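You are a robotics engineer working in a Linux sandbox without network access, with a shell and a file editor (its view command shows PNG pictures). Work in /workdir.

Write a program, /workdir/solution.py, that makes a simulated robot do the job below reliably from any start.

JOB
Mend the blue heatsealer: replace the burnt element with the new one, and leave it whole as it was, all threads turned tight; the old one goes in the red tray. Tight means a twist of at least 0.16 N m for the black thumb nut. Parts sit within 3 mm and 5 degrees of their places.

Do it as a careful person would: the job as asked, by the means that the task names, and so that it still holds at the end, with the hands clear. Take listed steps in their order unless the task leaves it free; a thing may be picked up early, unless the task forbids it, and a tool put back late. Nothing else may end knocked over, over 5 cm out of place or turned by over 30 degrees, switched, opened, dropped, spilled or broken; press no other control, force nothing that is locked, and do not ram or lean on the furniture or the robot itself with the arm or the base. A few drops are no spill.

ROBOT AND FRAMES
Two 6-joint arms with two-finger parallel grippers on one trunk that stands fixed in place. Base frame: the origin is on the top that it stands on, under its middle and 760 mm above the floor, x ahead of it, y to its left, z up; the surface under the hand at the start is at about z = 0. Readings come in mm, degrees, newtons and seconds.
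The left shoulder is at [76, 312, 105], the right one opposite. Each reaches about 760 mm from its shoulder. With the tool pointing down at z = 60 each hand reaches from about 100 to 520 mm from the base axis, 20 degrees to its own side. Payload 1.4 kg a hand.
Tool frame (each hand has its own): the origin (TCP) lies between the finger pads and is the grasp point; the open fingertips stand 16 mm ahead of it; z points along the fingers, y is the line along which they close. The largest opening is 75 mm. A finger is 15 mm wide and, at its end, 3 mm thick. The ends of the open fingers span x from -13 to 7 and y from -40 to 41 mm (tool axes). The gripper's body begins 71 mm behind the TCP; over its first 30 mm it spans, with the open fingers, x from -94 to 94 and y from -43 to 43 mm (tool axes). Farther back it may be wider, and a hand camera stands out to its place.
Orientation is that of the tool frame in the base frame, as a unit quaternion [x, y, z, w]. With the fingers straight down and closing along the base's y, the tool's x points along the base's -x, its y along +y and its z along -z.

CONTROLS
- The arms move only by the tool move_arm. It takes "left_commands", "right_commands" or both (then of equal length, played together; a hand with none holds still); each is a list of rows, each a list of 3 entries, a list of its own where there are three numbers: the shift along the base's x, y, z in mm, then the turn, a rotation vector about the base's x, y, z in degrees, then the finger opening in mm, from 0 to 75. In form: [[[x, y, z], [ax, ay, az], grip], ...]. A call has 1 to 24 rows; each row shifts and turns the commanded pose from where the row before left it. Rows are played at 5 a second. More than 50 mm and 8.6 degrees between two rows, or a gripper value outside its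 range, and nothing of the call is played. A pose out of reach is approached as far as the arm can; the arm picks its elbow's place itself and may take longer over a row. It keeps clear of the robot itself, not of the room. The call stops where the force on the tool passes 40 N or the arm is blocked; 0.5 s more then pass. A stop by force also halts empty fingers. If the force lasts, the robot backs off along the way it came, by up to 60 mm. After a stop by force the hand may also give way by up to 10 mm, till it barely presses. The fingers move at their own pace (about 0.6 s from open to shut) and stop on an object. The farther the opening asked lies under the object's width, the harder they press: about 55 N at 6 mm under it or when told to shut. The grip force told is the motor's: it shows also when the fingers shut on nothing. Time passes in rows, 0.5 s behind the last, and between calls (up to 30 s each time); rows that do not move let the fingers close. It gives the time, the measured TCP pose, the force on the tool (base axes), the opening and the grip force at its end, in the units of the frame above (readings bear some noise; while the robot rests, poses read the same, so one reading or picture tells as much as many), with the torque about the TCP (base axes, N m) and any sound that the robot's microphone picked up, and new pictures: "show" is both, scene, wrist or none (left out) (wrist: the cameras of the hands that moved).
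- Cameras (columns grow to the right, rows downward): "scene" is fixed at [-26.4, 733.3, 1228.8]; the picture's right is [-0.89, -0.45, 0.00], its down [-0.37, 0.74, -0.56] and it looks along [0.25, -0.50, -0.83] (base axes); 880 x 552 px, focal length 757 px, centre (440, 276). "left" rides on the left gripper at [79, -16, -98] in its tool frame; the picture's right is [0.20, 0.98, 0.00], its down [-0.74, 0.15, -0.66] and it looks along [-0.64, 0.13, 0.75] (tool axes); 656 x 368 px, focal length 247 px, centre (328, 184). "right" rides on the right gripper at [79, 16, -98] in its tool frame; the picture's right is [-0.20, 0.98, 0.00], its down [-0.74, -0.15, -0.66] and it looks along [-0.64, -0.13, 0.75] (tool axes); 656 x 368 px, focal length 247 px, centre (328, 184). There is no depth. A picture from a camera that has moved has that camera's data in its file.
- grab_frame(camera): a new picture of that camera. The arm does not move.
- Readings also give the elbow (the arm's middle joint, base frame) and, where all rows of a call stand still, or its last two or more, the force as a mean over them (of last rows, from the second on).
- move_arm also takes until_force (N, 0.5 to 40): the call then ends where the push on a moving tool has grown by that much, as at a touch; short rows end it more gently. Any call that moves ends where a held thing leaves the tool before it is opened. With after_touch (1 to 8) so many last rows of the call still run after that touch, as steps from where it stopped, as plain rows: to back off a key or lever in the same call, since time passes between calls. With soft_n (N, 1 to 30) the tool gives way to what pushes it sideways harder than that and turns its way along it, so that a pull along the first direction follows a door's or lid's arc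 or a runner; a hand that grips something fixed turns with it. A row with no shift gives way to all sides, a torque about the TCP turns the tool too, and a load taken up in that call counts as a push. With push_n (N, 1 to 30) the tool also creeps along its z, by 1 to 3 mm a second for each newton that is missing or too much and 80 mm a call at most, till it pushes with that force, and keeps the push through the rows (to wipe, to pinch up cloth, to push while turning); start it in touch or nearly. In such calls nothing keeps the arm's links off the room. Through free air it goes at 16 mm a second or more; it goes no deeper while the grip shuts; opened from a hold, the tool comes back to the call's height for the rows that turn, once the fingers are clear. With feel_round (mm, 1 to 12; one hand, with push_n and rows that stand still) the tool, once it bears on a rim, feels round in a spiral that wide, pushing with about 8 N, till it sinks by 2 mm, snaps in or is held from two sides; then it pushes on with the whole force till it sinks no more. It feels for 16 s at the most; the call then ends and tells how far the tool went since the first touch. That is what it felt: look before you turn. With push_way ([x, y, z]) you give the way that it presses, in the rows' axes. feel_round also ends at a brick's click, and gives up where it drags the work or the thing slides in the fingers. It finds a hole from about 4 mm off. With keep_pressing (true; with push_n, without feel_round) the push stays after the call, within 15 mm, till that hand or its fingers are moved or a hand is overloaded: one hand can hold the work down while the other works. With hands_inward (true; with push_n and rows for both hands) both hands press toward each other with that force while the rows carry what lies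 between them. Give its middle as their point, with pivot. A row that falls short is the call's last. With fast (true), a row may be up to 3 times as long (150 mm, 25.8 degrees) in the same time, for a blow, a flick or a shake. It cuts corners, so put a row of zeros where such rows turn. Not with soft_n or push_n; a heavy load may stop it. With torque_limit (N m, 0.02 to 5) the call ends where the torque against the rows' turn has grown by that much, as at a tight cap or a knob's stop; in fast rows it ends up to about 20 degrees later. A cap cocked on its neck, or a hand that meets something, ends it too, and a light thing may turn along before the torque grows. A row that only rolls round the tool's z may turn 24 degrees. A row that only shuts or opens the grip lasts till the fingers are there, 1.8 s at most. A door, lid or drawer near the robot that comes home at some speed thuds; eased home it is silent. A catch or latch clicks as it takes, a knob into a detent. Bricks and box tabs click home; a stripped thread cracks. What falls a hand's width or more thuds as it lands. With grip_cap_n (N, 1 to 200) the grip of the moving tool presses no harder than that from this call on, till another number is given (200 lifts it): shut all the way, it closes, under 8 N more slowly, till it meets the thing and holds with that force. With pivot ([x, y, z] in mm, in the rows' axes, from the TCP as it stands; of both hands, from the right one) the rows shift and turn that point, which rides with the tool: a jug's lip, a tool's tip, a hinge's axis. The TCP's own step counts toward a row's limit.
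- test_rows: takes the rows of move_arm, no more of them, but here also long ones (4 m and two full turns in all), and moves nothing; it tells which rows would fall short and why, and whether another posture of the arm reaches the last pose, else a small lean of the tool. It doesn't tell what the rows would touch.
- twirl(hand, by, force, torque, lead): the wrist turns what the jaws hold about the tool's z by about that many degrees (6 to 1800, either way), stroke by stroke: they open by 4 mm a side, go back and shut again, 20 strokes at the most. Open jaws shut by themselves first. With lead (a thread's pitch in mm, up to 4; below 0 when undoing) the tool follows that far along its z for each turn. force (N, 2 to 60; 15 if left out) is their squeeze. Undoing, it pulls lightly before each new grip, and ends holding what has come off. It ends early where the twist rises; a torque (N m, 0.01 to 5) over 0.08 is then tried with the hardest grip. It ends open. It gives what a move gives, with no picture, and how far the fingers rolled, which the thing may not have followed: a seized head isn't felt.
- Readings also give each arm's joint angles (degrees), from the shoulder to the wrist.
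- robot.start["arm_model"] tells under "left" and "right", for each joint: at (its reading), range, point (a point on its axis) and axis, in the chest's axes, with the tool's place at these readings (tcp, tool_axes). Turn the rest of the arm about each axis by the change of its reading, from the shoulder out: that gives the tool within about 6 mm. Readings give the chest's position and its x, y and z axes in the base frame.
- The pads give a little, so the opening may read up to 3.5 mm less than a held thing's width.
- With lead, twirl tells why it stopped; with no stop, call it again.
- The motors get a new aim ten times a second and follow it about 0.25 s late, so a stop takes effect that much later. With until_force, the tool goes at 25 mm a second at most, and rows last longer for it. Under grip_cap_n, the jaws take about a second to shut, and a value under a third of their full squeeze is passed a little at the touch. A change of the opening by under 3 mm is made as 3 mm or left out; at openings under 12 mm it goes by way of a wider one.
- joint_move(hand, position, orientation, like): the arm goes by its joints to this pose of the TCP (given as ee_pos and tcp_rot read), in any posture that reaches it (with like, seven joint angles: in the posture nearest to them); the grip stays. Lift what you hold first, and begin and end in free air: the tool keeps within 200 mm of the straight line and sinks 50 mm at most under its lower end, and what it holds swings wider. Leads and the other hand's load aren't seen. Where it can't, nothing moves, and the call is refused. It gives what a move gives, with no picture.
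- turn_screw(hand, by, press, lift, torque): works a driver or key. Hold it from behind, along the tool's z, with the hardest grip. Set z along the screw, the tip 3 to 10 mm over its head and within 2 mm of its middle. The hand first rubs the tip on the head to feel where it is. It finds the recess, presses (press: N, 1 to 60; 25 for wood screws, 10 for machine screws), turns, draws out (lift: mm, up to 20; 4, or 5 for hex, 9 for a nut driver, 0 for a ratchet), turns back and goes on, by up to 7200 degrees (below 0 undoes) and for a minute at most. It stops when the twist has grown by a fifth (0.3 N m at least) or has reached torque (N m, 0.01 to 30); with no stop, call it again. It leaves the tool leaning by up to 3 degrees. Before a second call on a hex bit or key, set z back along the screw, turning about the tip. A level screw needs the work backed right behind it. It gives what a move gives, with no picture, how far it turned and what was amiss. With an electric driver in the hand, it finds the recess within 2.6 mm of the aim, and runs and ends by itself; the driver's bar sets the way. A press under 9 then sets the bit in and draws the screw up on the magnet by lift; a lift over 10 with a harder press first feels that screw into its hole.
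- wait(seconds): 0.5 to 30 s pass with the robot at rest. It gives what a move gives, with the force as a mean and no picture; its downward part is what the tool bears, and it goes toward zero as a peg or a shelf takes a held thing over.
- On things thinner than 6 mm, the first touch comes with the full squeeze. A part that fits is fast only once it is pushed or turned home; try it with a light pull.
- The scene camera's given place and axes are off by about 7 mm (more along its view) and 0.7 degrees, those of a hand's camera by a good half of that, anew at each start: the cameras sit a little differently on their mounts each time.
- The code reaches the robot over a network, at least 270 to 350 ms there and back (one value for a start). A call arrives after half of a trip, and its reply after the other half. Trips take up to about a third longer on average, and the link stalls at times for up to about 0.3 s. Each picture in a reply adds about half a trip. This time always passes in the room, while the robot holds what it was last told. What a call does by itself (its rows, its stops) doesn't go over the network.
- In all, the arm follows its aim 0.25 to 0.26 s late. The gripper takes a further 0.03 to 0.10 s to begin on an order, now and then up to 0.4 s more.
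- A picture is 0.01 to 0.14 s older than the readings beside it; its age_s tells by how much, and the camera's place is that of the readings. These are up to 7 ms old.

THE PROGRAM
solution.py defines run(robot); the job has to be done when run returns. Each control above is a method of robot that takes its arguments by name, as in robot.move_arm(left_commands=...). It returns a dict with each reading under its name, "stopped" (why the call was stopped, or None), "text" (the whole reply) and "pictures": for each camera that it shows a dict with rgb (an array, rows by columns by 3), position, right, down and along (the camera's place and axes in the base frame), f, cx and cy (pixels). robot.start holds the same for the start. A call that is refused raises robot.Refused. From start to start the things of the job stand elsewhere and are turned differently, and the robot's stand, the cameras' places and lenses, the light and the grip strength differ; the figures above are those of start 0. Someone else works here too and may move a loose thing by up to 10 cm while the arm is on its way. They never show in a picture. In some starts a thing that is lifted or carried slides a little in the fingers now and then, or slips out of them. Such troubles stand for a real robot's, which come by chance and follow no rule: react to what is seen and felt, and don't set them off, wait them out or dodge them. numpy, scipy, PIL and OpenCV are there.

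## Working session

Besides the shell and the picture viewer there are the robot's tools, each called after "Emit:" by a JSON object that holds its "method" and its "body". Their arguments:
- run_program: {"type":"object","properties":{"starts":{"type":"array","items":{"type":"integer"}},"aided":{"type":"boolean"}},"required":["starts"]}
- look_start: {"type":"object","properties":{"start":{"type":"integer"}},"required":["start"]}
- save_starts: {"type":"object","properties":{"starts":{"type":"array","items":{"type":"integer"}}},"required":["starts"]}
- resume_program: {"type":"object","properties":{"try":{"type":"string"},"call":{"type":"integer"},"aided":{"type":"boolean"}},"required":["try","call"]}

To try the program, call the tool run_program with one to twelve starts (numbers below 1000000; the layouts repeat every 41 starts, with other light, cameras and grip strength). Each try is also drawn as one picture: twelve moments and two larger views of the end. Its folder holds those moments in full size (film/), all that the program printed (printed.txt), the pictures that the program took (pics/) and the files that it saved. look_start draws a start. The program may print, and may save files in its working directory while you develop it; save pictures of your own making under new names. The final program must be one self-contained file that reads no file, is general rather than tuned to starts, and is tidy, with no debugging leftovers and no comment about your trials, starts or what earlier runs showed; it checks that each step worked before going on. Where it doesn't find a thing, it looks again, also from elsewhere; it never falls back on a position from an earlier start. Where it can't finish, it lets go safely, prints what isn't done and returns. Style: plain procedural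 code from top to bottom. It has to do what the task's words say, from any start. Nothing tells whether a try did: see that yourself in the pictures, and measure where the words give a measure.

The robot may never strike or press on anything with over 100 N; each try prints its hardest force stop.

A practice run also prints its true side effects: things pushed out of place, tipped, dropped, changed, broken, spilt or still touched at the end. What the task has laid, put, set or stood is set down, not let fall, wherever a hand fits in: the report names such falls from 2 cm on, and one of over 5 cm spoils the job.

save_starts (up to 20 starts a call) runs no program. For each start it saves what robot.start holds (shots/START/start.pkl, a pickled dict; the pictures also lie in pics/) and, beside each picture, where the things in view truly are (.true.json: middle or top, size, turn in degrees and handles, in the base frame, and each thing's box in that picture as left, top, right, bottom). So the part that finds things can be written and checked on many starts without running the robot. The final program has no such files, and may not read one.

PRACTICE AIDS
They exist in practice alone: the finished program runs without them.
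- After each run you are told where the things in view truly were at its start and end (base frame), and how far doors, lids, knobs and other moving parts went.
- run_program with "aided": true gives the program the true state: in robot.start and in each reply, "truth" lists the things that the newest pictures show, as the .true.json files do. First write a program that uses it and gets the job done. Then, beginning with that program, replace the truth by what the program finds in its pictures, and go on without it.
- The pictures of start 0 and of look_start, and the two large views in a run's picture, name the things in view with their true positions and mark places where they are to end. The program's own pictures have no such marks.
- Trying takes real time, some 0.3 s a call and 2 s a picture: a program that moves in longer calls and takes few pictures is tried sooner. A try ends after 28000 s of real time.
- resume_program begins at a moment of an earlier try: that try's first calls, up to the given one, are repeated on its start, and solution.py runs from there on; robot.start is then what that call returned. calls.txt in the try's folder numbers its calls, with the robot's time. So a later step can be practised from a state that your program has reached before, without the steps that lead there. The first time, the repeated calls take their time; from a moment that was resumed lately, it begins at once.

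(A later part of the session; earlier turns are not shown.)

```bash
cd /workdir && cat src/c_vision.py src/c_z_search.py
```

```text
# ---------------------------------------------------------------- edge matching

GAMMA = 2.2


def project(view, points):
    local = (points - view["pose"][:3, 3]) @ view["pose"][:3, :3]
    return local[..., :2] / np.maximum(local[..., 2:], 1.0) * view["f"] + view["centre"]


def softness(rgb):
    """The variance of the camera's blur, from how much some more blur flattens the strongest edges."""
    grey = rgb.astype(np.float32).mean(2)
    sharp, soft = [np.hypot(*np.gradient(image)) for image in (grey, cv2.GaussianBlur(grey, (0, 0), 1.5))]
    edges = (soft >= np.percentile(soft, 96)) & (sharp >= 0.9 * cv2.dilate(sharp, np.ones((3, 3))))
    return 1.5 ** 2 / max(float(np.median(sharp[edges] / (soft[edges] + 1e-6))) ** 2 - 1, 1.7)


def make_view(picture, camera_pose):
    """A picture with its blur evened out in linear light, and its shadows lifted."""
    rgb = picture["rgb"]
    fine, coarse = [cv2.GaussianBlur((rgb.astype(np.float32) + 8) ** GAMMA, (0, 0), size) for size in (0.6, 1.2)]
    light = np.maximum(fine + 2 * max(softness(rgb) - 0.36, 0) * (fine - coarse), fine / 3)
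    return {"rgb": rgb, "image": 16 * light ** (0.5 / GAMMA), "pose": camera_pose, "f": picture["f"],
            "centre": np.array([picture["cx"], picture["cy"]]) - 0.5,
            "mask": np.zeros(rgb.shape[:2], bool), "maps": {}}


def edge_maps(view, blur):
    """Edge strength in eight directions, spread by blur pixels."""
    maps = view["maps"]
    if not maps:
        image = cv2.GaussianBlur(view["image"], (0, 0), 0.8)
        gx, gy = cv2.Sobel(image, -1, 1, 0) / 8, cv2.Sobel(image, -1, 0, 1) / 8
        xx, xy, yy = (gx * gx).sum(2), (gx * gy).sum(2), (gy * gy).sum(2)
        strength, angle = (xx + yy) / (xx + yy + 36) * ~view["mask"], 0.5 * np.arctan2(2 * xy, xx - yy)
        maps[0] = [(strength * np.cos(angle - k * np.pi / 8) ** 8).astype(np.float32) for k in range(8)]
    if blur not in maps:
        maps[blur] = np.stack([cv2.GaussianBlur(m, (0, 0), blur) for m in maps[0]]) * np.sqrt(1 + blur ** 2 / 2)
    return maps[blur]


def outline(edges, T, eye):
    """The points and tangents of the edges of a shape at pose T, and which of them face the eye."""
    points, radius = apply(T, edges[:, :3]), edges[:, 12]
    tangents, n1, n2 = [edges[:, i:i + 3] @ T[:3, :3].T for i in (3, 6, 9)]
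    sight = unit(eye - points)
    side = unit(np.cross(tangents, sight))
    side *= np.sign((side * (n1 + n2)).sum(1))[:, None]
    points = points + radius[:, None] * unit(side + sight * (radius / np.linalg.norm(eye - points, axis=1))[:, None])
    a, b = (n1 * unit(eye - points)).sum(1), (n2 * unit(eye - points)).sum(1)
    return points, tangents, np.where(radius > 0, a * b < 0, np.maximum(a, b) > 0.2)


def hidden(points, eye, items):
    behind = np.zeros(len(points), bool)
    for form, T in items:
        start = apply(inv(T), eye)
        ray = apply(inv(T), points) - start + 1e-9
        length = np.linalg.norm(ray, axis=1)
        for kind, low, high in form["solids"]:
            a, b = (low - start) / ray, (high - start) / ray
            enter, leave = np.minimum(a, b).max(1), np.maximum(a, b).min(1)
            if kind == "cylinder":
                off, square = start[:2] - (low + high)[:2] / 2, (ray[:, :2] ** 2).sum(1)
                middle = -ray[:, :2] @ off / square
                half = np.sqrt(np.maximum(middle ** 2 - (off @ off - (high[0] - low[0]) ** 2 / 4) / square, 0))
                enter, leave = np.maximum(enter, middle - half), np.minimum(leave, middle + half)
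            behind |= (np.minimum(leave, 1) - np.maximum(enter, 0)) * length > 0.5
    return behind


def in_picture(view, points):
    u = project(view, points)
    height, width = view["mask"].shape
    inside = (u > 3).all(-1) & (u < (width - 4, height - 4)).all(-1)
    inside &= (points - view["pose"][:3, 3]) @ view["pose"][:3, 2] > 15
    inside[inside] = ~view["mask"][u[inside][:, 1].astype(int), u[inside][:, 0].astype(int)]
    return inside


def fair_shares(slants):
    """Weights by which the few edges across a long thing count as much as the many along it."""
    lengthwise = np.abs(slants) > 0.95
    shares = 1 / np.maximum(np.where(lengthwise, lengthwise.sum(), (~lengthwise).sum()), 20)
    return shares / shares.sum()


def visible_edges(view, items, others=()):
    """Points of the items' edges that the view should show, their normals in the picture and their weights."""
    eye = view["pose"][:3, 3]
    points, tangents, seen = map(np.concatenate, zip(*[outline(form["edges"], T, eye) for form, T in items]))
    seen &= in_picture(view, points)
    seen[seen] = ~hidden(points[seen], eye, list(items) + list(others))
    apart = np.unique(project(view, points[seen]) // 2 @ (1, 1000), return_index=True)[1]
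    points, tangents = points[seen][apart], tangents[seen][apart]
    along = unit(project(view, points + 0.1 * tangents) - project(view, points))
    return points, np.c_[along[:, 1], -along[:, 0]], fair_shares(tangents @ items[0][1][:3, 0])


def pixel_rates(view, points, centre):
    """How the points move in the picture under a twist about centre."""
    R = view["pose"][:3, :3]
    local = (points - view["pose"][:3, 3]) @ R
    rates = np.zeros((len(points), 2, 3))
    rates[:, 0, 0] = rates[:, 1, 1] = 1 / local[:, 2]
    rates[:, :, 2] = -local[:, :2] / local[:, 2:] ** 2
    rates = view["f"] * rates @ R.T
    return np.concatenate([rates, np.radians(np.cross((points - centre)[:, None], rates))], 2)


def rough_twist(view, points, normals, shares, centre, spread, rng):
    """Random search, from blurred to sharp, for the twist that lays the edges on the picture's."""
    way = np.round(np.arctan2(normals[:, 1], normals[:, 0]) * 8 / np.pi).astype(int) % 8
    u, rates = project(view, points).astype(np.float32), pixel_rates(view, points, centre).astype(np.float32)
    height, width = view["mask"].shape
    reach = np.sqrt(((rates * spread) ** 2).sum((1, 2)).mean())
    stiffness = np.einsum("nij,nik->jk", rates, rates) / len(points)
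    trials = np.r_[np.zeros((1, 6)), rng.normal(size=(3000, 6)) * spread]
    for blur in np.repeat([b for b in (8, 5, 3, 2, 1.2, 0.8) if b <= max(reach / 3, 0.8)], 2):
        at = u + 0.5 + np.einsum("nij,mj->mni", rates, trials.astype(np.float32), optimize=True)
        x, y = np.clip(at[..., 0], 0, width - 1).astype(int), np.clip(at[..., 1], 0, height - 1).astype(int)
        score = edge_maps(view, blur)[way, y, x] @ (shares / shares.sum()) - 0.004 * ((trials / spread) ** 2).sum(1)
        best = trials[np.argsort(-score)[:60]]
        scatter = np.linalg.inv(stiffness / (blur / 2) ** 2 + np.diag(1 / (0.4 * spread) ** 2))
        trials = np.r_[best, np.repeat(best, 24, 0) + rng.multivariate_normal(np.zeros(6), scatter, 60 * 24)]
    return best[0]


def profiles(image, u, normals, reach):
    """Differences across the edge, in linear light, at half-pixel steps along each normal."""
    steps = np.arange(-reach - 1, reach + 1.01, 0.5)
    along, total = np.c_[-normals[:, 1], normals[:, 0]], 0
    for k in (-1, 0, 1):
        at = (u[:, None] + steps[:, None] * normals[:, None] + k * along[:, None]).astype(np.float32)
        total = total + cv2.remap(image, at[..., 0], at[..., 1], cv2.INTER_LINEAR, borderMode=cv2.BORDER_REPLICATE)
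    mean = total.mean(1, keepdims=True)
    light = (total / mean) ** (2 * GAMMA) * mean / (6 * GAMMA)
    return light[:, 2:] - light[:, :-2], steps[2:-2]


def nearest_peaks(slopes, steps):
    """Offset and weight of the strong, near peak in each profile."""
    a, b, c = slopes[:, :-2], slopes[:, 1:-1], slopes[:, 2:]
    peak = (b >= a) & (b > c) & (b > 4)
    pick = np.arange(len(b)), (peak * np.sqrt(np.abs(b)) * np.exp(-1.4 * (steps / steps[-1]) ** 2)).argmax(1)
    a, b, c = a[pick], b[pick], c[pick]
    offsets = steps[pick[1]] + 0.25 * np.clip((a - c) / np.minimum(a - 2 * b + c, -1e-6), -1, 1)
    return offsets, peak[pick] * b * b / (b * b + 100)


def robust_step(rates, offsets, weights, x, spread, reach):
    step = np.zeros(len(x))
    for _ in range(4):
        weighted = rates.T * weights / (1 + ((offsets - rates @ step) / (0.22 * reach)) ** 2) ** 2
        information = weighted @ rates + np.diag(1 / spread ** 2)
        step = np.linalg.solve(information, weighted @ offsets - x / spread ** 2)
    matched = (np.abs(offsets - rates @ step) < 1) & (weights > 0.2)
    return step, np.linalg.inv(information), matched


def fit(view, items, centre, spread, others=(), tries=1):
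    """Move the items as one body, by about spread at most, so that their edges match the view.

    Gives the move, its twist and covariance, and the share and count of the edge points matched.
    """
    spread, rng = np.array(spread, float), np.random.default_rng(0)
    best = {"move": np.eye(4), "twist": np.zeros(6), "cov": np.diag(spread ** 2), "share": 0.0, "count": 0, "score": -9}
    for attempt in range(tries + 1):
        x = np.zeros(6)
        for stage in ("wide", "narrow")[:2 * (attempt > 0)] + (4, 3, 3, 2, 2, 2):
            points, normals, shares = visible_edges(view, [(form, twist(x, centre) @ T) for form, T in items], others)
            if len(points) < 12:
                break
            if isinstance(stage, str):
                some = rng.permutation(len(points))[:300]
                x = x + rough_twist(view, points[some], normals[some], shares[some], centre + x[:3],
                                    spread if stage == "wide" else spread / 3, rng)
                continue
            slopes, steps = profiles(view["image"], project(view, points), normals, stage)
            offsets, weights = nearest_peaks(np.linalg.norm(slopes, axis=2), steps)
            rates = np.einsum("ni,nij->nj", normals, pixel_rates(view, points, centre + x[:3]))
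            step, cov, matched = robust_step(rates, offsets, weights, x, spread, stage)
            x = x + step
        else:
            score = (matched * np.sqrt(weights)) @ shares - 0.003 * ((x / spread) ** 2).sum()
            if score > best["score"]:
                best = {"move": twist(x, centre), "twist": x, "cov": cov, "share": matched @ shares,
                        "count": int(matched.sum()), "score": score}
    return best


def mount_pose(hand, error):
    T = MOUNT @ twist(error, ORIGIN)
    return T if hand == "right" else np.diag([1.0, -1, 1, 1]) @ T @ np.diag([-1.0, 1, 1, 1])


def finger_mask(hand, view, mount, opening):
    half = opening / 2
    parts = (np.r_[FINGERS[0], [[-60, 0, -66], [6, -26, -72]]] - EY * half, np.r_[FINGERS[1], [[-60, 0, -66]]] + EY * half,
             np.array([[-50, -70, -62], [-50, 70, -62], [20, 70, -95], [20, -70, -95]]),
             np.array([[-10, -27, -62], [-10, 45, -62], [10, 45, -80], [10, -27, -80]]) - EY * half)
    mask = np.zeros(view["mask"].shape, np.uint8)
    for corners in parts:
        u = project(dict(view, pose=mount), corners * (1, 1 if hand == "right" else -1, 1))
        cv2.fillPoly(mask, [np.round(u).astype(np.int32)], 1)
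    return cv2.dilate(mask, np.ones((7, 7), np.uint8)) > 0


def fit_mount(hand, picture, opening):
    """Find how the camera sits on the hand from the outline of the dark fingers."""
    view = make_view(picture, MOUNT)
    light = view["image"].max(2)
    light = light if hand == "right" else light[:, ::-1].copy()
    rows = np.concatenate([line(a, b, EZ, EZ, step=2) for finger, s in zip(FINGERS, (-1, 1))
                           for a, b in zip(finger[:-1] + s * EY * opening / 2, finger[1:] + s * EY * opening / 2)])
    rows = rows[project(view, rows[:, :3])[:, 1] < 295]
    spread, error = np.array([2.3, 2.3, 4.6, 0.25, 0.25, 0.25]), np.zeros(6)

    def pixels(x, shift=0.0):
        return project(dict(view, pose=mount_pose("right", x)), rows[:, :3] + shift * rows[:, 3:6])

    for reach in (30, 24, 16, 10, 6, 4, 3, 2, 2):
        u = pixels(error)
        normals = unit(pixels(error, 0.1) - u)[:, ::-1] * (1, -1)
        offsets, weights = nearest_peaks(*profiles(light, u, normals, reach))
        rates = np.stack([((pixels(error + 0.01 * e) - u) * normals).sum(1) / 0.01 for e in np.eye(6)], 1)
        step, _, matched = robust_step(rates, offsets, weights, error, 2 * spread, reach * (1 + (reach > 5)))
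        error = error + step
    return mount_pose(hand, error), matched.mean()

def fit_part(view, name, T, spread, others=(), centre=ORIGIN, tries=1):
    """Match a part near pose T; spread and centre are in its own axes."""
    local = dict(view, pose=inv(T) @ view["pose"])
    found = fit(local, [(SHAPES[name], np.eye(4))], np.array(centre, float), spread,
                [(form, inv(T) @ at) for form, at in others], tries)
    return dict(found, pose=T @ found["move"])


# ---------------------------------------------------------------- searching a picture

def tint_maps(view):
    """How well each pixel has each tint, from -1 to 1, and 0 where the picture tells nothing."""
    maps = view["maps"]
    if "tints" not in maps:
        colour = cv2.GaussianBlur(view["rgb"].astype(np.float32) + 10, (0, 0), 0.7)
        colour /= np.median((colour / colour.mean(2, keepdims=True))[::4, ::4].reshape(-1, 3), 0)
        r, g, b = colour.transpose(2, 0, 1)
        light = colour.mean(2) / np.median(colour.mean(2)[:len(r) * 3 // 5])
        cold = (b - r) / np.maximum(r, b)
        tints = {"blue": (cold - 0.17) / 0.12, "red": np.minimum((r - g) / r - 0.33, 0.2 - (g - b) / r) / 0.08,
                 "warm": np.minimum(-cold - 0.2, (g - b) / r - 0.1) / 0.08, "plain": (0.2 - np.abs(cold)) / 0.08,
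                 "black": np.maximum(0.85 - light, 0) / 0.3, "dark": (0.85 - light) / 0.2,
                 "pale": np.minimum((light - 0.85) / 0.2, (0.2 - np.abs(cold)) / 0.08)}
        maps["tints"] = {tint: np.clip(value, -1, 1) * usable_pixels(view) for tint, value in tints.items()}
    return maps["tints"]


def usable_pixels(view):
    return np.pad(~view["mask"][2:-2, 2:-2], 2)


def pixels_of(view, local):
    height, width = view["mask"].shape
    u = local[..., :2] / np.maximum(local[..., 2:], 1) * view["f"] + view["centre"] + 0.5
    return np.clip(u[..., 1], 0, height - 1).astype(int), np.clip(u[..., 0], 0, width - 1).astype(int)


def tint_scores(view, form, guesses):
    seen_from = inv(view["pose"]) @ guesses
    turn, place = seen_from[:, :3, :3].transpose(0, 2, 1), seen_from[:, None, :3, 3]
    return np.mean([tint_maps(view)[tint][pixels_of(view, points @ turn + place)].mean(1)
                    for tint, points in form["marks"].items()], 0)


def edge_scores(view, edges, guesses, blur):
    seen_from = (inv(view["pose"]) @ guesses).astype(np.float32)
    turn, place = seen_from[:, :3, :3].transpose(0, 2, 1), seen_from[:, None, :3, 3]
    rounded = edges[:, :3] + edges[:, 12:] * unit(edges[:, 6:9] + edges[:, 9:12])
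    points, tangents, n1, n2 = [v.astype(np.float32) @ turn for v in (rounded, edges[:, 3:6], edges[:, 6:9], edges[:, 9:12])]
    points += place
    a, b = (n1 * points).sum(2), (n2 * points).sum(2)
    facing = np.where(edges[:, 12] > 0, a * b < 0, np.minimum(a, b) < 0)
    along = tangents[..., :2] * points[..., 2:] - points[..., :2] * tangents[..., 2:]
    way = np.round(np.arctan2(-along[..., 0], along[..., 1]) * 8 / np.pi).astype(int) % 8
    rows, columns = pixels_of(view, points)
    strength = (np.minimum(edge_maps(view, blur)[way, rows, columns], 0.7) - 0.2) * usable_pixels(view)[rows, columns]
    return (strength * facing).sum(1) / np.maximum(facing.sum(1), 1)


def search(view, form, guesses, slack):
    """The few poses that suit the picture best, climbing from the guesses; slack is a twist's size."""
    if len(guesses) < 200:
        return []
    rng = np.random.default_rng(0)
    edges = form["edges"][~hidden(form["edges"][:, :3] + 0.6 * EZ, 2000 * EZ, form.get("covers", ()))]
    shares = fair_shares(edges[:, 3])
    edges = edges[rng.choice(len(edges), min(len(edges), 110), replace=False, p=shares)]
    grain = np.median(np.linalg.norm(guesses[:, :3, 3] - view["pose"][:3, 3], axis=1)) / view["f"]
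    coarse = min((form["high"] - form["low"])[:2].mean() / grain / 6, 6)

    def scores(poses, blur):
        return edge_scores(view, edges, poses, blur) + 0.15 * tint_scores(view, form, poses)

    blurs = [blur for blur in (5, 3, 2, 1.2) if blur <= max(coarse, 1.2)]
    best = guesses[np.argsort(-scores(guesses, blurs[0]))[:160]]
    for blur in np.repeat(blurs, 3):
        steps = rng.normal(size=(len(best), 16, 6)) * slack * blur * grain * rng.random((len(best), 16, 1))
        steps[:, 0] = 0
        moves = np.tile(np.eye(4), (len(best), 16, 1, 1))
        moves[..., :3, 3] = steps[..., :3]
        moves[..., :3, :3] = Rotation.from_rotvec(steps[..., 3:].reshape(-1, 3), degrees=True).as_matrix().reshape(-1, 16, 3, 3)
        trials = best[:, None] @ moves
        score = scores(trials.reshape(-1, 4, 4), blur).reshape(-1, 16)
        best = trials[np.arange(len(best)), score.argmax(1)][np.argsort(-score.max(1))]
    few = []
    for T in best:
        if len(few) < 6 and all(np.linalg.norm(gap(T, other) * (1, 1, 1, 0.3, 0.3, 0.3)) > 12 for other in few):
            few.append(T)
    return few


def scatter(view, near, reach, heights, yaws=(0, 360)):
    """Level poses at the given heights, spread over the part of a disc that the view shows."""
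    rng = np.random.default_rng(0)
    radius, angle = reach * np.sqrt(rng.random(200000)), rng.uniform(0, 2 * np.pi, 200000)
    places = np.c_[near[0] + radius * np.cos(angle), near[1] + radius * np.sin(angle), rng.choice(heights, 200000)]
    places = places[in_picture(dict(view, mask=view["mask"] & False), places)][:40000]
    guesses = np.tile(np.eye(4), (len(places), 1, 1))
    guesses[:, :3, :3] = Rotation.from_rotvec(np.outer(rng.uniform(*yaws, len(places)), EZ), degrees=True).as_matrix()
    guesses[:, :3, 3] = places
    return guesses
```

```bash
cd /workdir && cat src/d_arm.py src/e_plan.py
```

```text
# ---------------------------------------------------------------- arms
# A hand's joints are kept as its readings give them. The true tool pose is the read one plus an
# error that is learnt from the pictures as a Gaussian process over the joints.

JOINTS = [0, 1, 3, 4, 5, 6]
FRICTION_LAG = np.array([0.28, 0.72, 0.62, 0.35, 0.32, 0.42])
JOINT_PLAY, JOINT_ERROR, FOOT_ERROR = 0.15, 2.0, np.array([10, 10, 10, 1.2, 1.2, 1.2])
POSTURE = np.array([25.0, 25, 80, 70, 90, 0])
world = {}


def chain(arm, q):
    """The read tool pose at joints q, its rates by the joints, and a point on each joint's axis."""
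    T, axes, points = pose(arm["chest"]), [], []
    for axis, point, turn in zip(arm["axes"], arm["points"], q - arm["zero"]):
        axes.append(T[:3, :3] @ axis)
        points.append(apply(T, point))
        T = T @ twist(np.r_[ORIGIN, axis * turn], point)
    T, axes, points = T @ arm["tool"], np.array(axes), np.array(points)
    return T, np.c_[np.radians(np.cross(axes, T[:3, 3] - points)), axes].T, points


def solve(arm, T, q):
    """Joints for a read pose, regardless of their limits; None where the arm is too short."""
    for _ in range(30):
        at, rates, _ = chain(arm, q)
        miss = gap(T, at)
        if np.abs(miss).max() < 0.005:
            return q
        step = np.linalg.solve(rates.T @ rates + 1e-4 * np.eye(6), rates.T @ miss)
        q = q + step * min(1.0, 25 / np.abs(step).max())
    return None


def error_terms(arm, q, play):
    T, rates, _ = chain(arm, q)
    lever = np.radians(np.cross(np.eye(3), T[:3, 3] - arm["foot"])).T
    foot = np.block([[np.eye(3), lever], [np.zeros((3, 3)), np.eye(3)]]) * FOOT_ERROR
    tool = np.kron(np.diag([0.7, 0.3]), T[:3, :3])
    basis = np.c_[JOINT_ERROR * rates, foot, tool, 0.015 * rates * (q - POSTURE), 0.1 * rates * play]
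    return {"q": q, "pose": T, "rates": rates, "basis": basis, "travel": arm["travel"] + np.abs(q - arm["q"])}


def error_kernel(a, b):
    joint = (0.12 ** 2 * np.exp(-((a["q"] - b["q"]) ** 2).sum() / 1800)
             + 0.08 ** 2 * np.exp(-np.abs(a["travel"] - b["travel"])))
    return a["basis"] @ b["basis"].T + (a["rates"] * joint) @ b["rates"].T


def arm_error(arm, q):
    terms = error_terms(arm, q, np.clip(arm["play"] + (q - arm["q"]) / JOINT_PLAY, -1, 1))
    return sum((error_kernel(terms, seen) @ seen["weight"] for seen in arm["seen"]), np.zeros(6)), terms


def true_pose(arm, q=None):
    error, terms = arm_error(arm, arm["q"] if q is None else q)
    return twist(error, terms["pose"][:3, 3]) @ terms["pose"]


def learn(arm, T, cov):
    """Take in that the tool truly is at pose T now."""
    new = error_terms(arm, arm["q"], arm["play"])
    new.update(error=gap(T, new["pose"]), noise=cov + np.diag([0.1] * 3 + [0.05] * 3) ** 2)
    seen = arm["seen"] = arm["seen"][:8] + arm["seen"][8:][-40:] + [new]
    K = np.block([[error_kernel(a, b) + (a["noise"] if a is b else 0) for b in seen] for a in seen])
    arm["inverse"] = np.linalg.inv(K)
    for one, weight in zip(seen, (arm["inverse"] @ np.concatenate([s["error"] for s in seen])).reshape(-1, 6)):
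        one["weight"] = weight


def doubt(arm):
    """Standard deviations of the tool's true pose."""
    terms = error_terms(arm, arm["q"], arm["play"])
    known = np.hstack([np.zeros((6, 0))] + [error_kernel(terms, seen) for seen in arm["seen"]])
    return np.sqrt(np.diag(error_kernel(terms, terms) - known @ arm["inverse"] @ known.T))


def bearing(arm, point):
    return np.degrees(np.arctan2(point[1] - arm["foot"][1], point[0] - arm["foot"][0]))


def joints_for(arm, T, margin=1.5, rounds=3):
    """Joint readings at which the tool truly is at pose T; None if that is out of reach."""
    way, sense = bearing(arm, T[:3, 3]), np.sign(arm["axes"][0, 2])
    heading = np.degrees(np.arctan2(-T[0, 1], T[1, 1]))
    q = solve(arm, T, np.r_[sense * way, POSTURE[1:5], sense * wrap(way - heading)])
    for _ in range(rounds):
        if q is None:
            return None
        error = arm_error(arm, q)[0]
        q = solve(arm, pose(T[:3, 3] - error[:3], rot(-error[3:]) @ T[:3, :3]), q)
    if q is None or (q < arm["range"][:, 0] + margin).any() or (q > arm["range"][:, 1] - margin).any():
        return None
    return q


def take_readings(reply):
    for arm in world["arms"].values():
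        hand = arm["hand"]
        T = pose(reply[hand + "_ee_pos"], Rotation.from_quat(reply[hand + "_tcp_rot"]).as_matrix())
        q = solve(arm, T, np.array(reply[hand + "_joint angles"])[JOINTS])
        step = q - arm.get("q", q)
        arm.update(q=q, opening=reply[hand + "_opening"], force=np.array(reply[hand + "_contact_force"]),
                   torque=np.array(reply[hand + "_torque"]), squeeze=reply[hand + "_grip_force"],
                   play=np.clip(arm["play"] + step / JOINT_PLAY, -1, 1), travel=arm["travel"] + np.abs(step))


def set_up(robot):
    world.clear()
    world.update(robot=robot, arms={}, poses={}, near={}, fallen=set(), jammed=set(), refuted=[], fixtures=[], turns={},
                 busy=None, fitted=["burnt element", "cover", "frame", "end nut", "hinge nut"])
    for hand in ("left", "right"):
        model, chest = robot.start["arm_model"][hand], np.array(robot.start["chest position"])
        axes, points = unit(np.array(model["axis"])[JOINTS]), np.array(model["point"])[JOINTS]
        tool = pose(model["tcp"], Rotation.from_matrix(np.array(model["tool_axes"]).T).as_matrix())
        world["arms"][hand] = {
            "hand": hand, "chest": chest, "axes": axes, "points": points, "tool": tool, "foot": chest + points[0],
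            "zero": np.array(model["at"])[JOINTS], "range": np.array(model["range"])[JOINTS], "seen": [],
            "play": np.zeros(6), "travel": np.zeros(6), "sag": np.zeros(6), "mount": mount_pose(hand, np.zeros(6)),
            "inverse": np.zeros((0, 0)), "barred": [], "grip": 75.0, "held": None, "hold": None}
    take_readings(robot.start)
    for arm in world["arms"].values():
        aim_here(arm)


def aim_here(arm):
    arm.update(command=arm["q"], aim=chain(arm, arm["q"])[0])


def send(arm, commands, grip=None, **options):
    """Play one row for each set of joint commands."""
    commands = np.clip(commands, arm["range"][:, 0] + 0.6, arm["range"][:, 1] - 0.6)
    grip = float(arm["grip"] if grip is None else grip)
    for first in range(0, len(commands), 24):
        rows, aim = [], arm["aim"]
        for command in commands[first:first + 24]:
            step = gap(chain(arm, command)[0], aim).round(1)
            aim = twist(step, aim[:3, 3]) @ aim
            rows.append([step[:3].tolist(), step[3:].tolist(), grip])
        reply = world["robot"].move_arm(**{arm["hand"] + "_commands": rows}, **options)
        take_readings(reply)
        arm.update(command=command, aim=aim, grip=grip)
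        short = "out of reach" in reply["text"]
        if reply["stopped"] or short:
            aim_here(arm)
        check_hold(arm, reply["stopped"] or "")
        if short and np.abs(command - arm["q"]).max() > 6:
            arm["barred"].append(commands[-1])
            raise Trouble("the %s hand fell short" % arm["hand"])
        if reply["stopped"]:
            break
    return reply


def check_hold(arm, stop):
    name = arm["held"]
    if name:
        note(name, true_pose(arm) @ arm["hold"])
        if "left the tool" in stop or arm["opening"] < arm["width"] - 5:
            arm["held"] = None
            world["fallen"].add(name)
            forget(name)
            raise Trouble("the %s slipped out of the fingers" % name)


def lead(arm, stops, last, pace, turn):
    """Commands from last through the joint stops, leading by what friction holds each joint back."""
    commands, lag = [], last - stops[0]
    for start, stop in zip(stops, stops[1:]):
        way = stop - start
        lag = np.where(np.abs(way) > 0.1, arm["sag"] + np.sign(way) * FRICTION_LAG * np.minimum(0.5 + np.abs(way), 0.9), lag)
        move = chain(arm, (start + stop) / 2)[1] @ (stop + lag - last)
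        count = int(1 + max(np.linalg.norm(move[:3]) / pace, np.linalg.norm(move[3:]) / turn))
        commands += list(np.linspace(last, stop + lag, count + 1)[1:])
        last = commands[-1]
    return commands


def drive(arm, stops, pace=35.0, free=True, **options):
    """Go through the joint stops. A move through free air also shows how far the joints sag."""
    stops = [arm["q"], *stops]
    reply = send(arm, lead(arm, stops, arm["command"], pace, min(7.0, pace / 3)), **options)
    if reply["stopped"]:
        arm["barred"].append(stops[-1])
        raise Trouble("the %s arm was stopped on its way" % arm["hand"])
    if free:
        moved = np.abs(stops[-1] - stops[-2]) > 1
        arm["sag"] = np.clip(arm["sag"] + 0.25 * moved * np.clip(stops[-1] - arm["q"], -1, 1), -1.5, 1.5)
    return reply


def hand_pose(place, heading, pitch=0.0):
    """Fingers down, the camera looking toward heading; pitch leans the fingers toward heading."""
    return pose(place, rot(EZ * heading) @ rot(-EY * pitch) @ np.diag([-1.0, 1, -1]))


def reach(arm, T, margin=1.5):
    q = joints_for(arm, T, margin)
    if q is None:
        raise Trouble("the %s hand cannot reach where it has to" % arm["hand"])
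    return q


def go(arm, *poses, **options):
    return drive(arm, [reach(arm, T) for T in poses], **options)


def rise(arm, height):
    """Lift the hand, which leans a little if the wrist comes to its stop."""
    drive(arm, [reach(arm, raised(true_pose(arm), height), -20)], pace=12, free=False)


def settle(arm, T, within=0.5, height=1.0, points=ORIGIN[None], rounds=25):
    """Creep to pose T until the given points of the tool are within so many mm of their places."""
    for _ in range(rounds):
        miss = apply(true_pose(arm), points) - apply(T, points)
        if np.linalg.norm(miss[:, :2], axis=1).max() < within and np.abs(miss[:, 2]).max() < height:
            return True
        way, lag = reach(arm, T) - arm["q"], arm["command"] - arm["q"] - arm["sag"]
        slack = (np.abs(way) > 0.06) & (lag * np.sign(way) < 0.6 * FRICTION_LAG)
        lag = np.where(slack, 0.6 * FRICTION_LAG * np.sign(way), np.clip(lag, -2 * FRICTION_LAG, 2 * FRICTION_LAG))
        send(arm, [arm["q"] + arm["sag"] + lag + 0.7 * np.clip(way, -2, 2)])
    return False


def set_grip(arm, opening):
    return send(arm, [arm["command"]], opening)


def snapshot(arm):
    return send(arm, [arm["command"]], show="wrist")["pictures"][arm["hand"]]


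def look(arm):
    view = make_view(snapshot(arm), true_pose(arm) @ arm["mount"])
    view["mask"] = finger_mask(arm["hand"], view, arm["mount"], arm["opening"])
    return view


# ---------------------------------------------------------------- keeping clear

RAISED_ARM = pose((169.6, 0, 72), rot(-EY * 58))
SEALER_BULK = [(np.eye(4), solid) for solid in (
    box(164, 40, 0, DECK, 31.5), box(20, 31, 0, 102, 174), box(11, 6, 19, 42, -78, 46), box(2, 2, 0, 72, PIN_X),
    box(2, 2, 0, 72, -PIN_X), box(3, 3, 0, 78, STUD_X), box(3, 3, 0, 78, -STUD_X))]
SEALER_BULK += [(RAISED_ARM, solid) for solid in (
    box(151, 19, -12, 12, 151), box(93, 6, 0, 23, 179), box(45, 26, -31, -12, 272))]
LEAFLET = pose((0, -85, 0), rot(EX * 30)), box(280, 100, 0, 320, 20, -100)
TABLE_RAIL = np.eye(4), box(200, 600, 0, 30, -705)
ROBOT_BULK = [box(125, 60, 0, 1500, -65)] + [solid for s in (-1, 1) for solid in (
    box(62, 62, 0, 150, 70, s * 300), box(50, 100, 0, 40, 60, s * 300))]
FINGER_BALLS = 20


def room_at(points, skip=()):
    """The distance from each point to the nearest known thing, but for those named in skip."""
    poses = world["poses"]
    bulk = [(np.eye(4), solid) for solid in ROBOT_BULK] + [(T, solid) for name, T, solid in world["fixtures"] if name not in skip]
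    for name in all_but(*skip):
        form = SHAPES[name]
        if name == "sealer":
            bulk += [(poses[name] @ T, solid) for T, solid in SEALER_BULK + [TABLE_RAIL] + [LEAFLET] * ("leaflet" not in skip)]
        else:
            bulk += [(poses[name], solid) for solid in (form["solids"] if name == "tray" else [("box", form["low"], form["high"])])]
    room = points[..., 2] + 1000 * ("table" in skip)
    rows = points.reshape(-1, 3).T.astype(np.float32)
    for T, (_, low, high) in bulk:
        T = inv(T @ pose((low + high) / 2)).astype(np.float32)
        beyond = np.abs(T[:3, :3] @ rows + T[:3, 3:]) - np.float32((high - low) / 2)[:, None]
        distance = np.sqrt((np.maximum(beyond, 0) ** 2).sum(0)) + np.minimum(beyond.max(0), 0)
        room = np.minimum(room, distance.reshape(room.shape))
    return room


def hand_balls(hand, opening):
    """Balls (x, y, z, radius) in the tool frame that cover the gripper and its camera."""
    half = opening / 2
    balls = [(x, s * (half + y), z, r) for s in (-1, 1) for x, y, z, r in
             ((0, 2, 9, 7), (-1, 2, -9, 9), (-16, 1, -12, 9), (-2, 5, -28, 11), (-25, 3, -29, 12), (-2, 11, -45, 12),
              (-36, 7, -46, 16), (-5, 12, -62, 16), (-42, 12, -64, 17), (-78, 12, -66, 16))]
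    balls += [(x, y, -85, 17) for x in (-80, -44, -8) for y in (-29, 0, 29)]
    balls += [(-44, 0, z, 31) for z in (-115, -145, -175)] + [(25, 8, -100, 10), (55, 13, -103, 10), (86, 17, -106, 19)]
    return np.array(balls, float) * (1, 1 if hand == "right" else -1, 1, 1)


def arm_balls(arm, Q, opening):
    """Centres and radii of balls that cover the arm from its fingers back, for each row of joints in Q."""
    weights = sum((seen["basis"][:, :12].T @ seen["weight"] for seen in arm["seen"]), np.zeros(12))
    T, links = twist(weights[6:] * FOOT_ERROR, arm["foot"]) @ pose(arm["chest"]), []
    for axis, point, turns in zip(arm["axes"], arm["points"], (Q + JOINT_ERROR * weights[:6] - arm["zero"]).T):
        step = np.tile(np.eye(4), (len(Q), 1, 1))
        step[:, :3, :3] = Rotation.from_rotvec(np.outer(turns, axis), degrees=True).as_matrix()
        step[:, :3, 3] = point - step[:, :3, :3] @ point
        T = T @ step
        links.append(T)
    _, shoulder, elbow, wrist, motor, roll = arm["points"]
    bend = elbow + 60 * rot(-76 * arm["axes"][2]) @ unit(wrist - elbow)
    outward = arm["axes"][4] * np.sign((motor - roll) @ arm["axes"][4])
    hand = hand_balls(arm["hand"], opening)
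    covers = ((5, apply(arm["tool"], hand[:, :3]), hand[:, 3]),
              (3, [motor, motor + 35 * outward], [34, 34]),
              (2, np.linspace(bend, wrist, 8), [42] + [33] * 6 + [42]),
              (1, np.linspace(shoulder, elbow, 4)[2:], [36, 50]))
    centres = [np.einsum("mij,nj->mni", links[link][:, :3], np.c_[points, np.ones(len(points))]) for link, points, _ in covers]
    return np.concatenate(centres, 1).astype(np.float32), np.concatenate([radii for _, _, radii in covers])


def clearances(arm, Q, opening=None, skip=()):
    """For each row of joints, the room between each ball of the arm and the nearest obstacle."""
    centres, radii = arm_balls(arm, Q, opening or arm["opening"])
    other = world["arms"]["left" if arm["hand"] == "right" else "right"]
    far, sizes = arm_balls(other, other["q"][None], other["opening"])
    room = (cdist(centres.reshape(-1, 3), far[0]) - sizes).min(1).reshape(len(Q), -1) + 1000 * ("other arm" in skip)
    return np.minimum(room, room_at(centres, [arm["held"], *skip])) - radii


def usable(arm, tools, opening, skip=(), least=(-2, 6)):
    """Whether the hand can take these poses, with the least room at its fingers and elsewhere."""
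    stops = []
    for T in tools:
        stops.append(joints_for(arm, T, 3))
        if stops[-1] is None or any(np.abs(stops[-1] - q).max() < 4 for q in arm["barred"]):
            return False
    room = clearances(arm, np.array(stops), opening, skip)
    return room[:, :FINGER_BALLS].min() > least[0] and room[:, FINGER_BALLS:].min() > least[1]


def path_costs(arm, knots, count):
    """Cost and least room of paths through joint knots: short and roomy is cheap."""
    share = (np.arange(count)[:, None] + 0.5) / count
    ways = np.diff(knots, axis=1)
    room = clearances(arm, (knots[:, :-1, None] + ways[:, :, None] * share).reshape(-1, 6))
    room = room.reshape(*ways.shape[:2], count, -1)
    lengths = np.linalg.norm(ways * (6, 6, 5, 3, 3, 2), axis=2)
    crowding = np.exp(-np.maximum(room, -30) / 7).sum(3).mean(2)
    return (lengths * (1 + 15 * crowding) + 0.002 * lengths ** 2).sum(1), room.min((1, 2, 3))


def plan(arm, goal):
    """Joint stops that lead to the goal with room to spare."""
    straight = np.linspace(arm["q"], goal, 5)
    ends = clearances(arm, straight[[0, -1]]).min()
    if path_costs(arm, straight[None], 16)[1][0] >= min(ends - 1, 30):
        return [goal]
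    rng, found = np.random.default_rng(0), []
    for attempt in range(6):
        best = straight[None]
        for scatter in np.geomspace(18 + 4 * attempt, 1.5, 12):
            knots = best[rng.integers(len(best), size=100)]
            shifts = rng.normal(size=(100, 3, 6)) * 0.6 + rng.normal(size=(100, 1, 6)) * 0.8
            knots[:, 1:-1] += scatter * shifts * (1, 1, 1, 1, 0.5, 2) * (rng.random((100, 1, 6)) < 0.6)
            knots[:, 1:-1] = np.clip(knots[:, 1:-1], arm["range"][:, 0] + 3, arm["range"][:, 1] - 3)
            knots[:, 1:-1, 4] = np.clip(knots[:, 1:-1, 4], 50, 130)
            knots = np.r_[best, knots]
            best = knots[np.argsort(path_costs(arm, knots, 7)[0])[:6]]
        cost, room = path_costs(arm, best[:1], 40)
        if room[0] >= min(ends - 2, 12):
            found.append((cost[0], best[0]))
            if len(found) == 2 or room[0] >= min(ends - 1, 25):
                break
    if not found:
        raise Trouble("the %s arm finds no free way" % arm["hand"])
    return list(min(found, key=lambda one: one[0])[1][1:])


def travel(arm, T, **options):
    drive(arm, plan(arm, reach(arm, T)), **options)


def level_way(arm, start, goal, detour):
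    """The length and the poses, all at height zero, of a way for the held part."""
    ends = []
    for T in (start, goal):
        tool = T @ inv(arm["hold"])
        heading = wrap(yaw_of(tool) + 180 - bearing(arm, tool[:3, 3])) + bearing(arm, tool[:3, 3])
        ends.append(np.r_[T[:2, 3], heading, rotvec(hand_pose(ORIGIN, heading)[:3, :3].T @ tool[:3, :3])])
    way, track = ends[1] - ends[0], []
    length = np.linalg.norm(way[:2]) + np.linalg.norm(detour) + 1.5 * np.linalg.norm(way[2:])
    for share in np.linspace(0, 1, int(length / 11) + 3):
        x, y, heading, *lean = ends[0] + share * way
        place = np.r_[(x, y) + np.sin(np.pi * share) * detour, 0]
        track.append(hand_pose(place, heading) @ pose(ORIGIN, rot(lean) @ arm["hold"][:3, :3]))
    return length, np.array(track)


def low_way(arm, start, goal, detour):
    """Cost and poses of a way for the held part that runs as low as the things under it allow."""
    name, (length, track) = arm["held"], level_way(arm, start, goal, detour)
    hand, skin = hand_balls(arm["hand"], arm["opening"]), SHAPES[name]["skin"]
    points, radii = np.r_[skin, apply(inv(arm["hold"]), hand[:, :3])], np.r_[np.zeros(len(skin)), hand[:, 3]]
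    heights = np.arange(0, 141, 4.0)
    spots = points @ track[:, :3, :3].transpose(0, 2, 1) + track[:, None, :3, 3]
    room = (room_at(spots[:, None] + heights[:, None, None] * EZ, [name]) - radii).min(2)
    room[0, heights < start[2, 3]] = room[-1, heights < goal[2, 3]] = -99
    lifts = np.pad((room >= np.minimum(11, room.max(1) - 0.5)[:, None]).argmax(1), 1, "edge")
    lifts = np.max([lifts[:-2], lifts[1:-1], lifts[2:]], 0)
    tight = np.maximum(11 - room[np.arange(len(lifts)), lifts], 0)
    cost = length + 0.15 * heights[lifts].sum() + 10 * (tight ** 2).sum() + 5000 * (tight.max() > 8)
    return cost, [raised(T, height) for T, height in zip(track, heights[lifts])]


def carry(arm, goal):
    """Carry the held part to a little above the goal."""
    start, grip = true_pose(arm) @ arm["hold"], inv(arm["hold"])
    detours = [np.zeros(2)] + [size * rot(EZ * angle)[:2, 0] for size in (45, 100) for angle in range(0, 360, 60)]
    for cost, way in sorted((low_way(arm, start, goal, detour) for detour in detours), key=lambda one: one[0]):
        stops = [joints_for(arm, T @ grip) for T in way]
        stops = [q for q in stops[:2] if q is not None] + stops[2:]
        if cost < 5000 and all(q is not None for q in stops) and clearances(arm, np.array(stops)).min() > 2:
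            return drive(arm, stops, pace=16)
    raise Trouble("there is no free way for the %s" % arm["held"])
```

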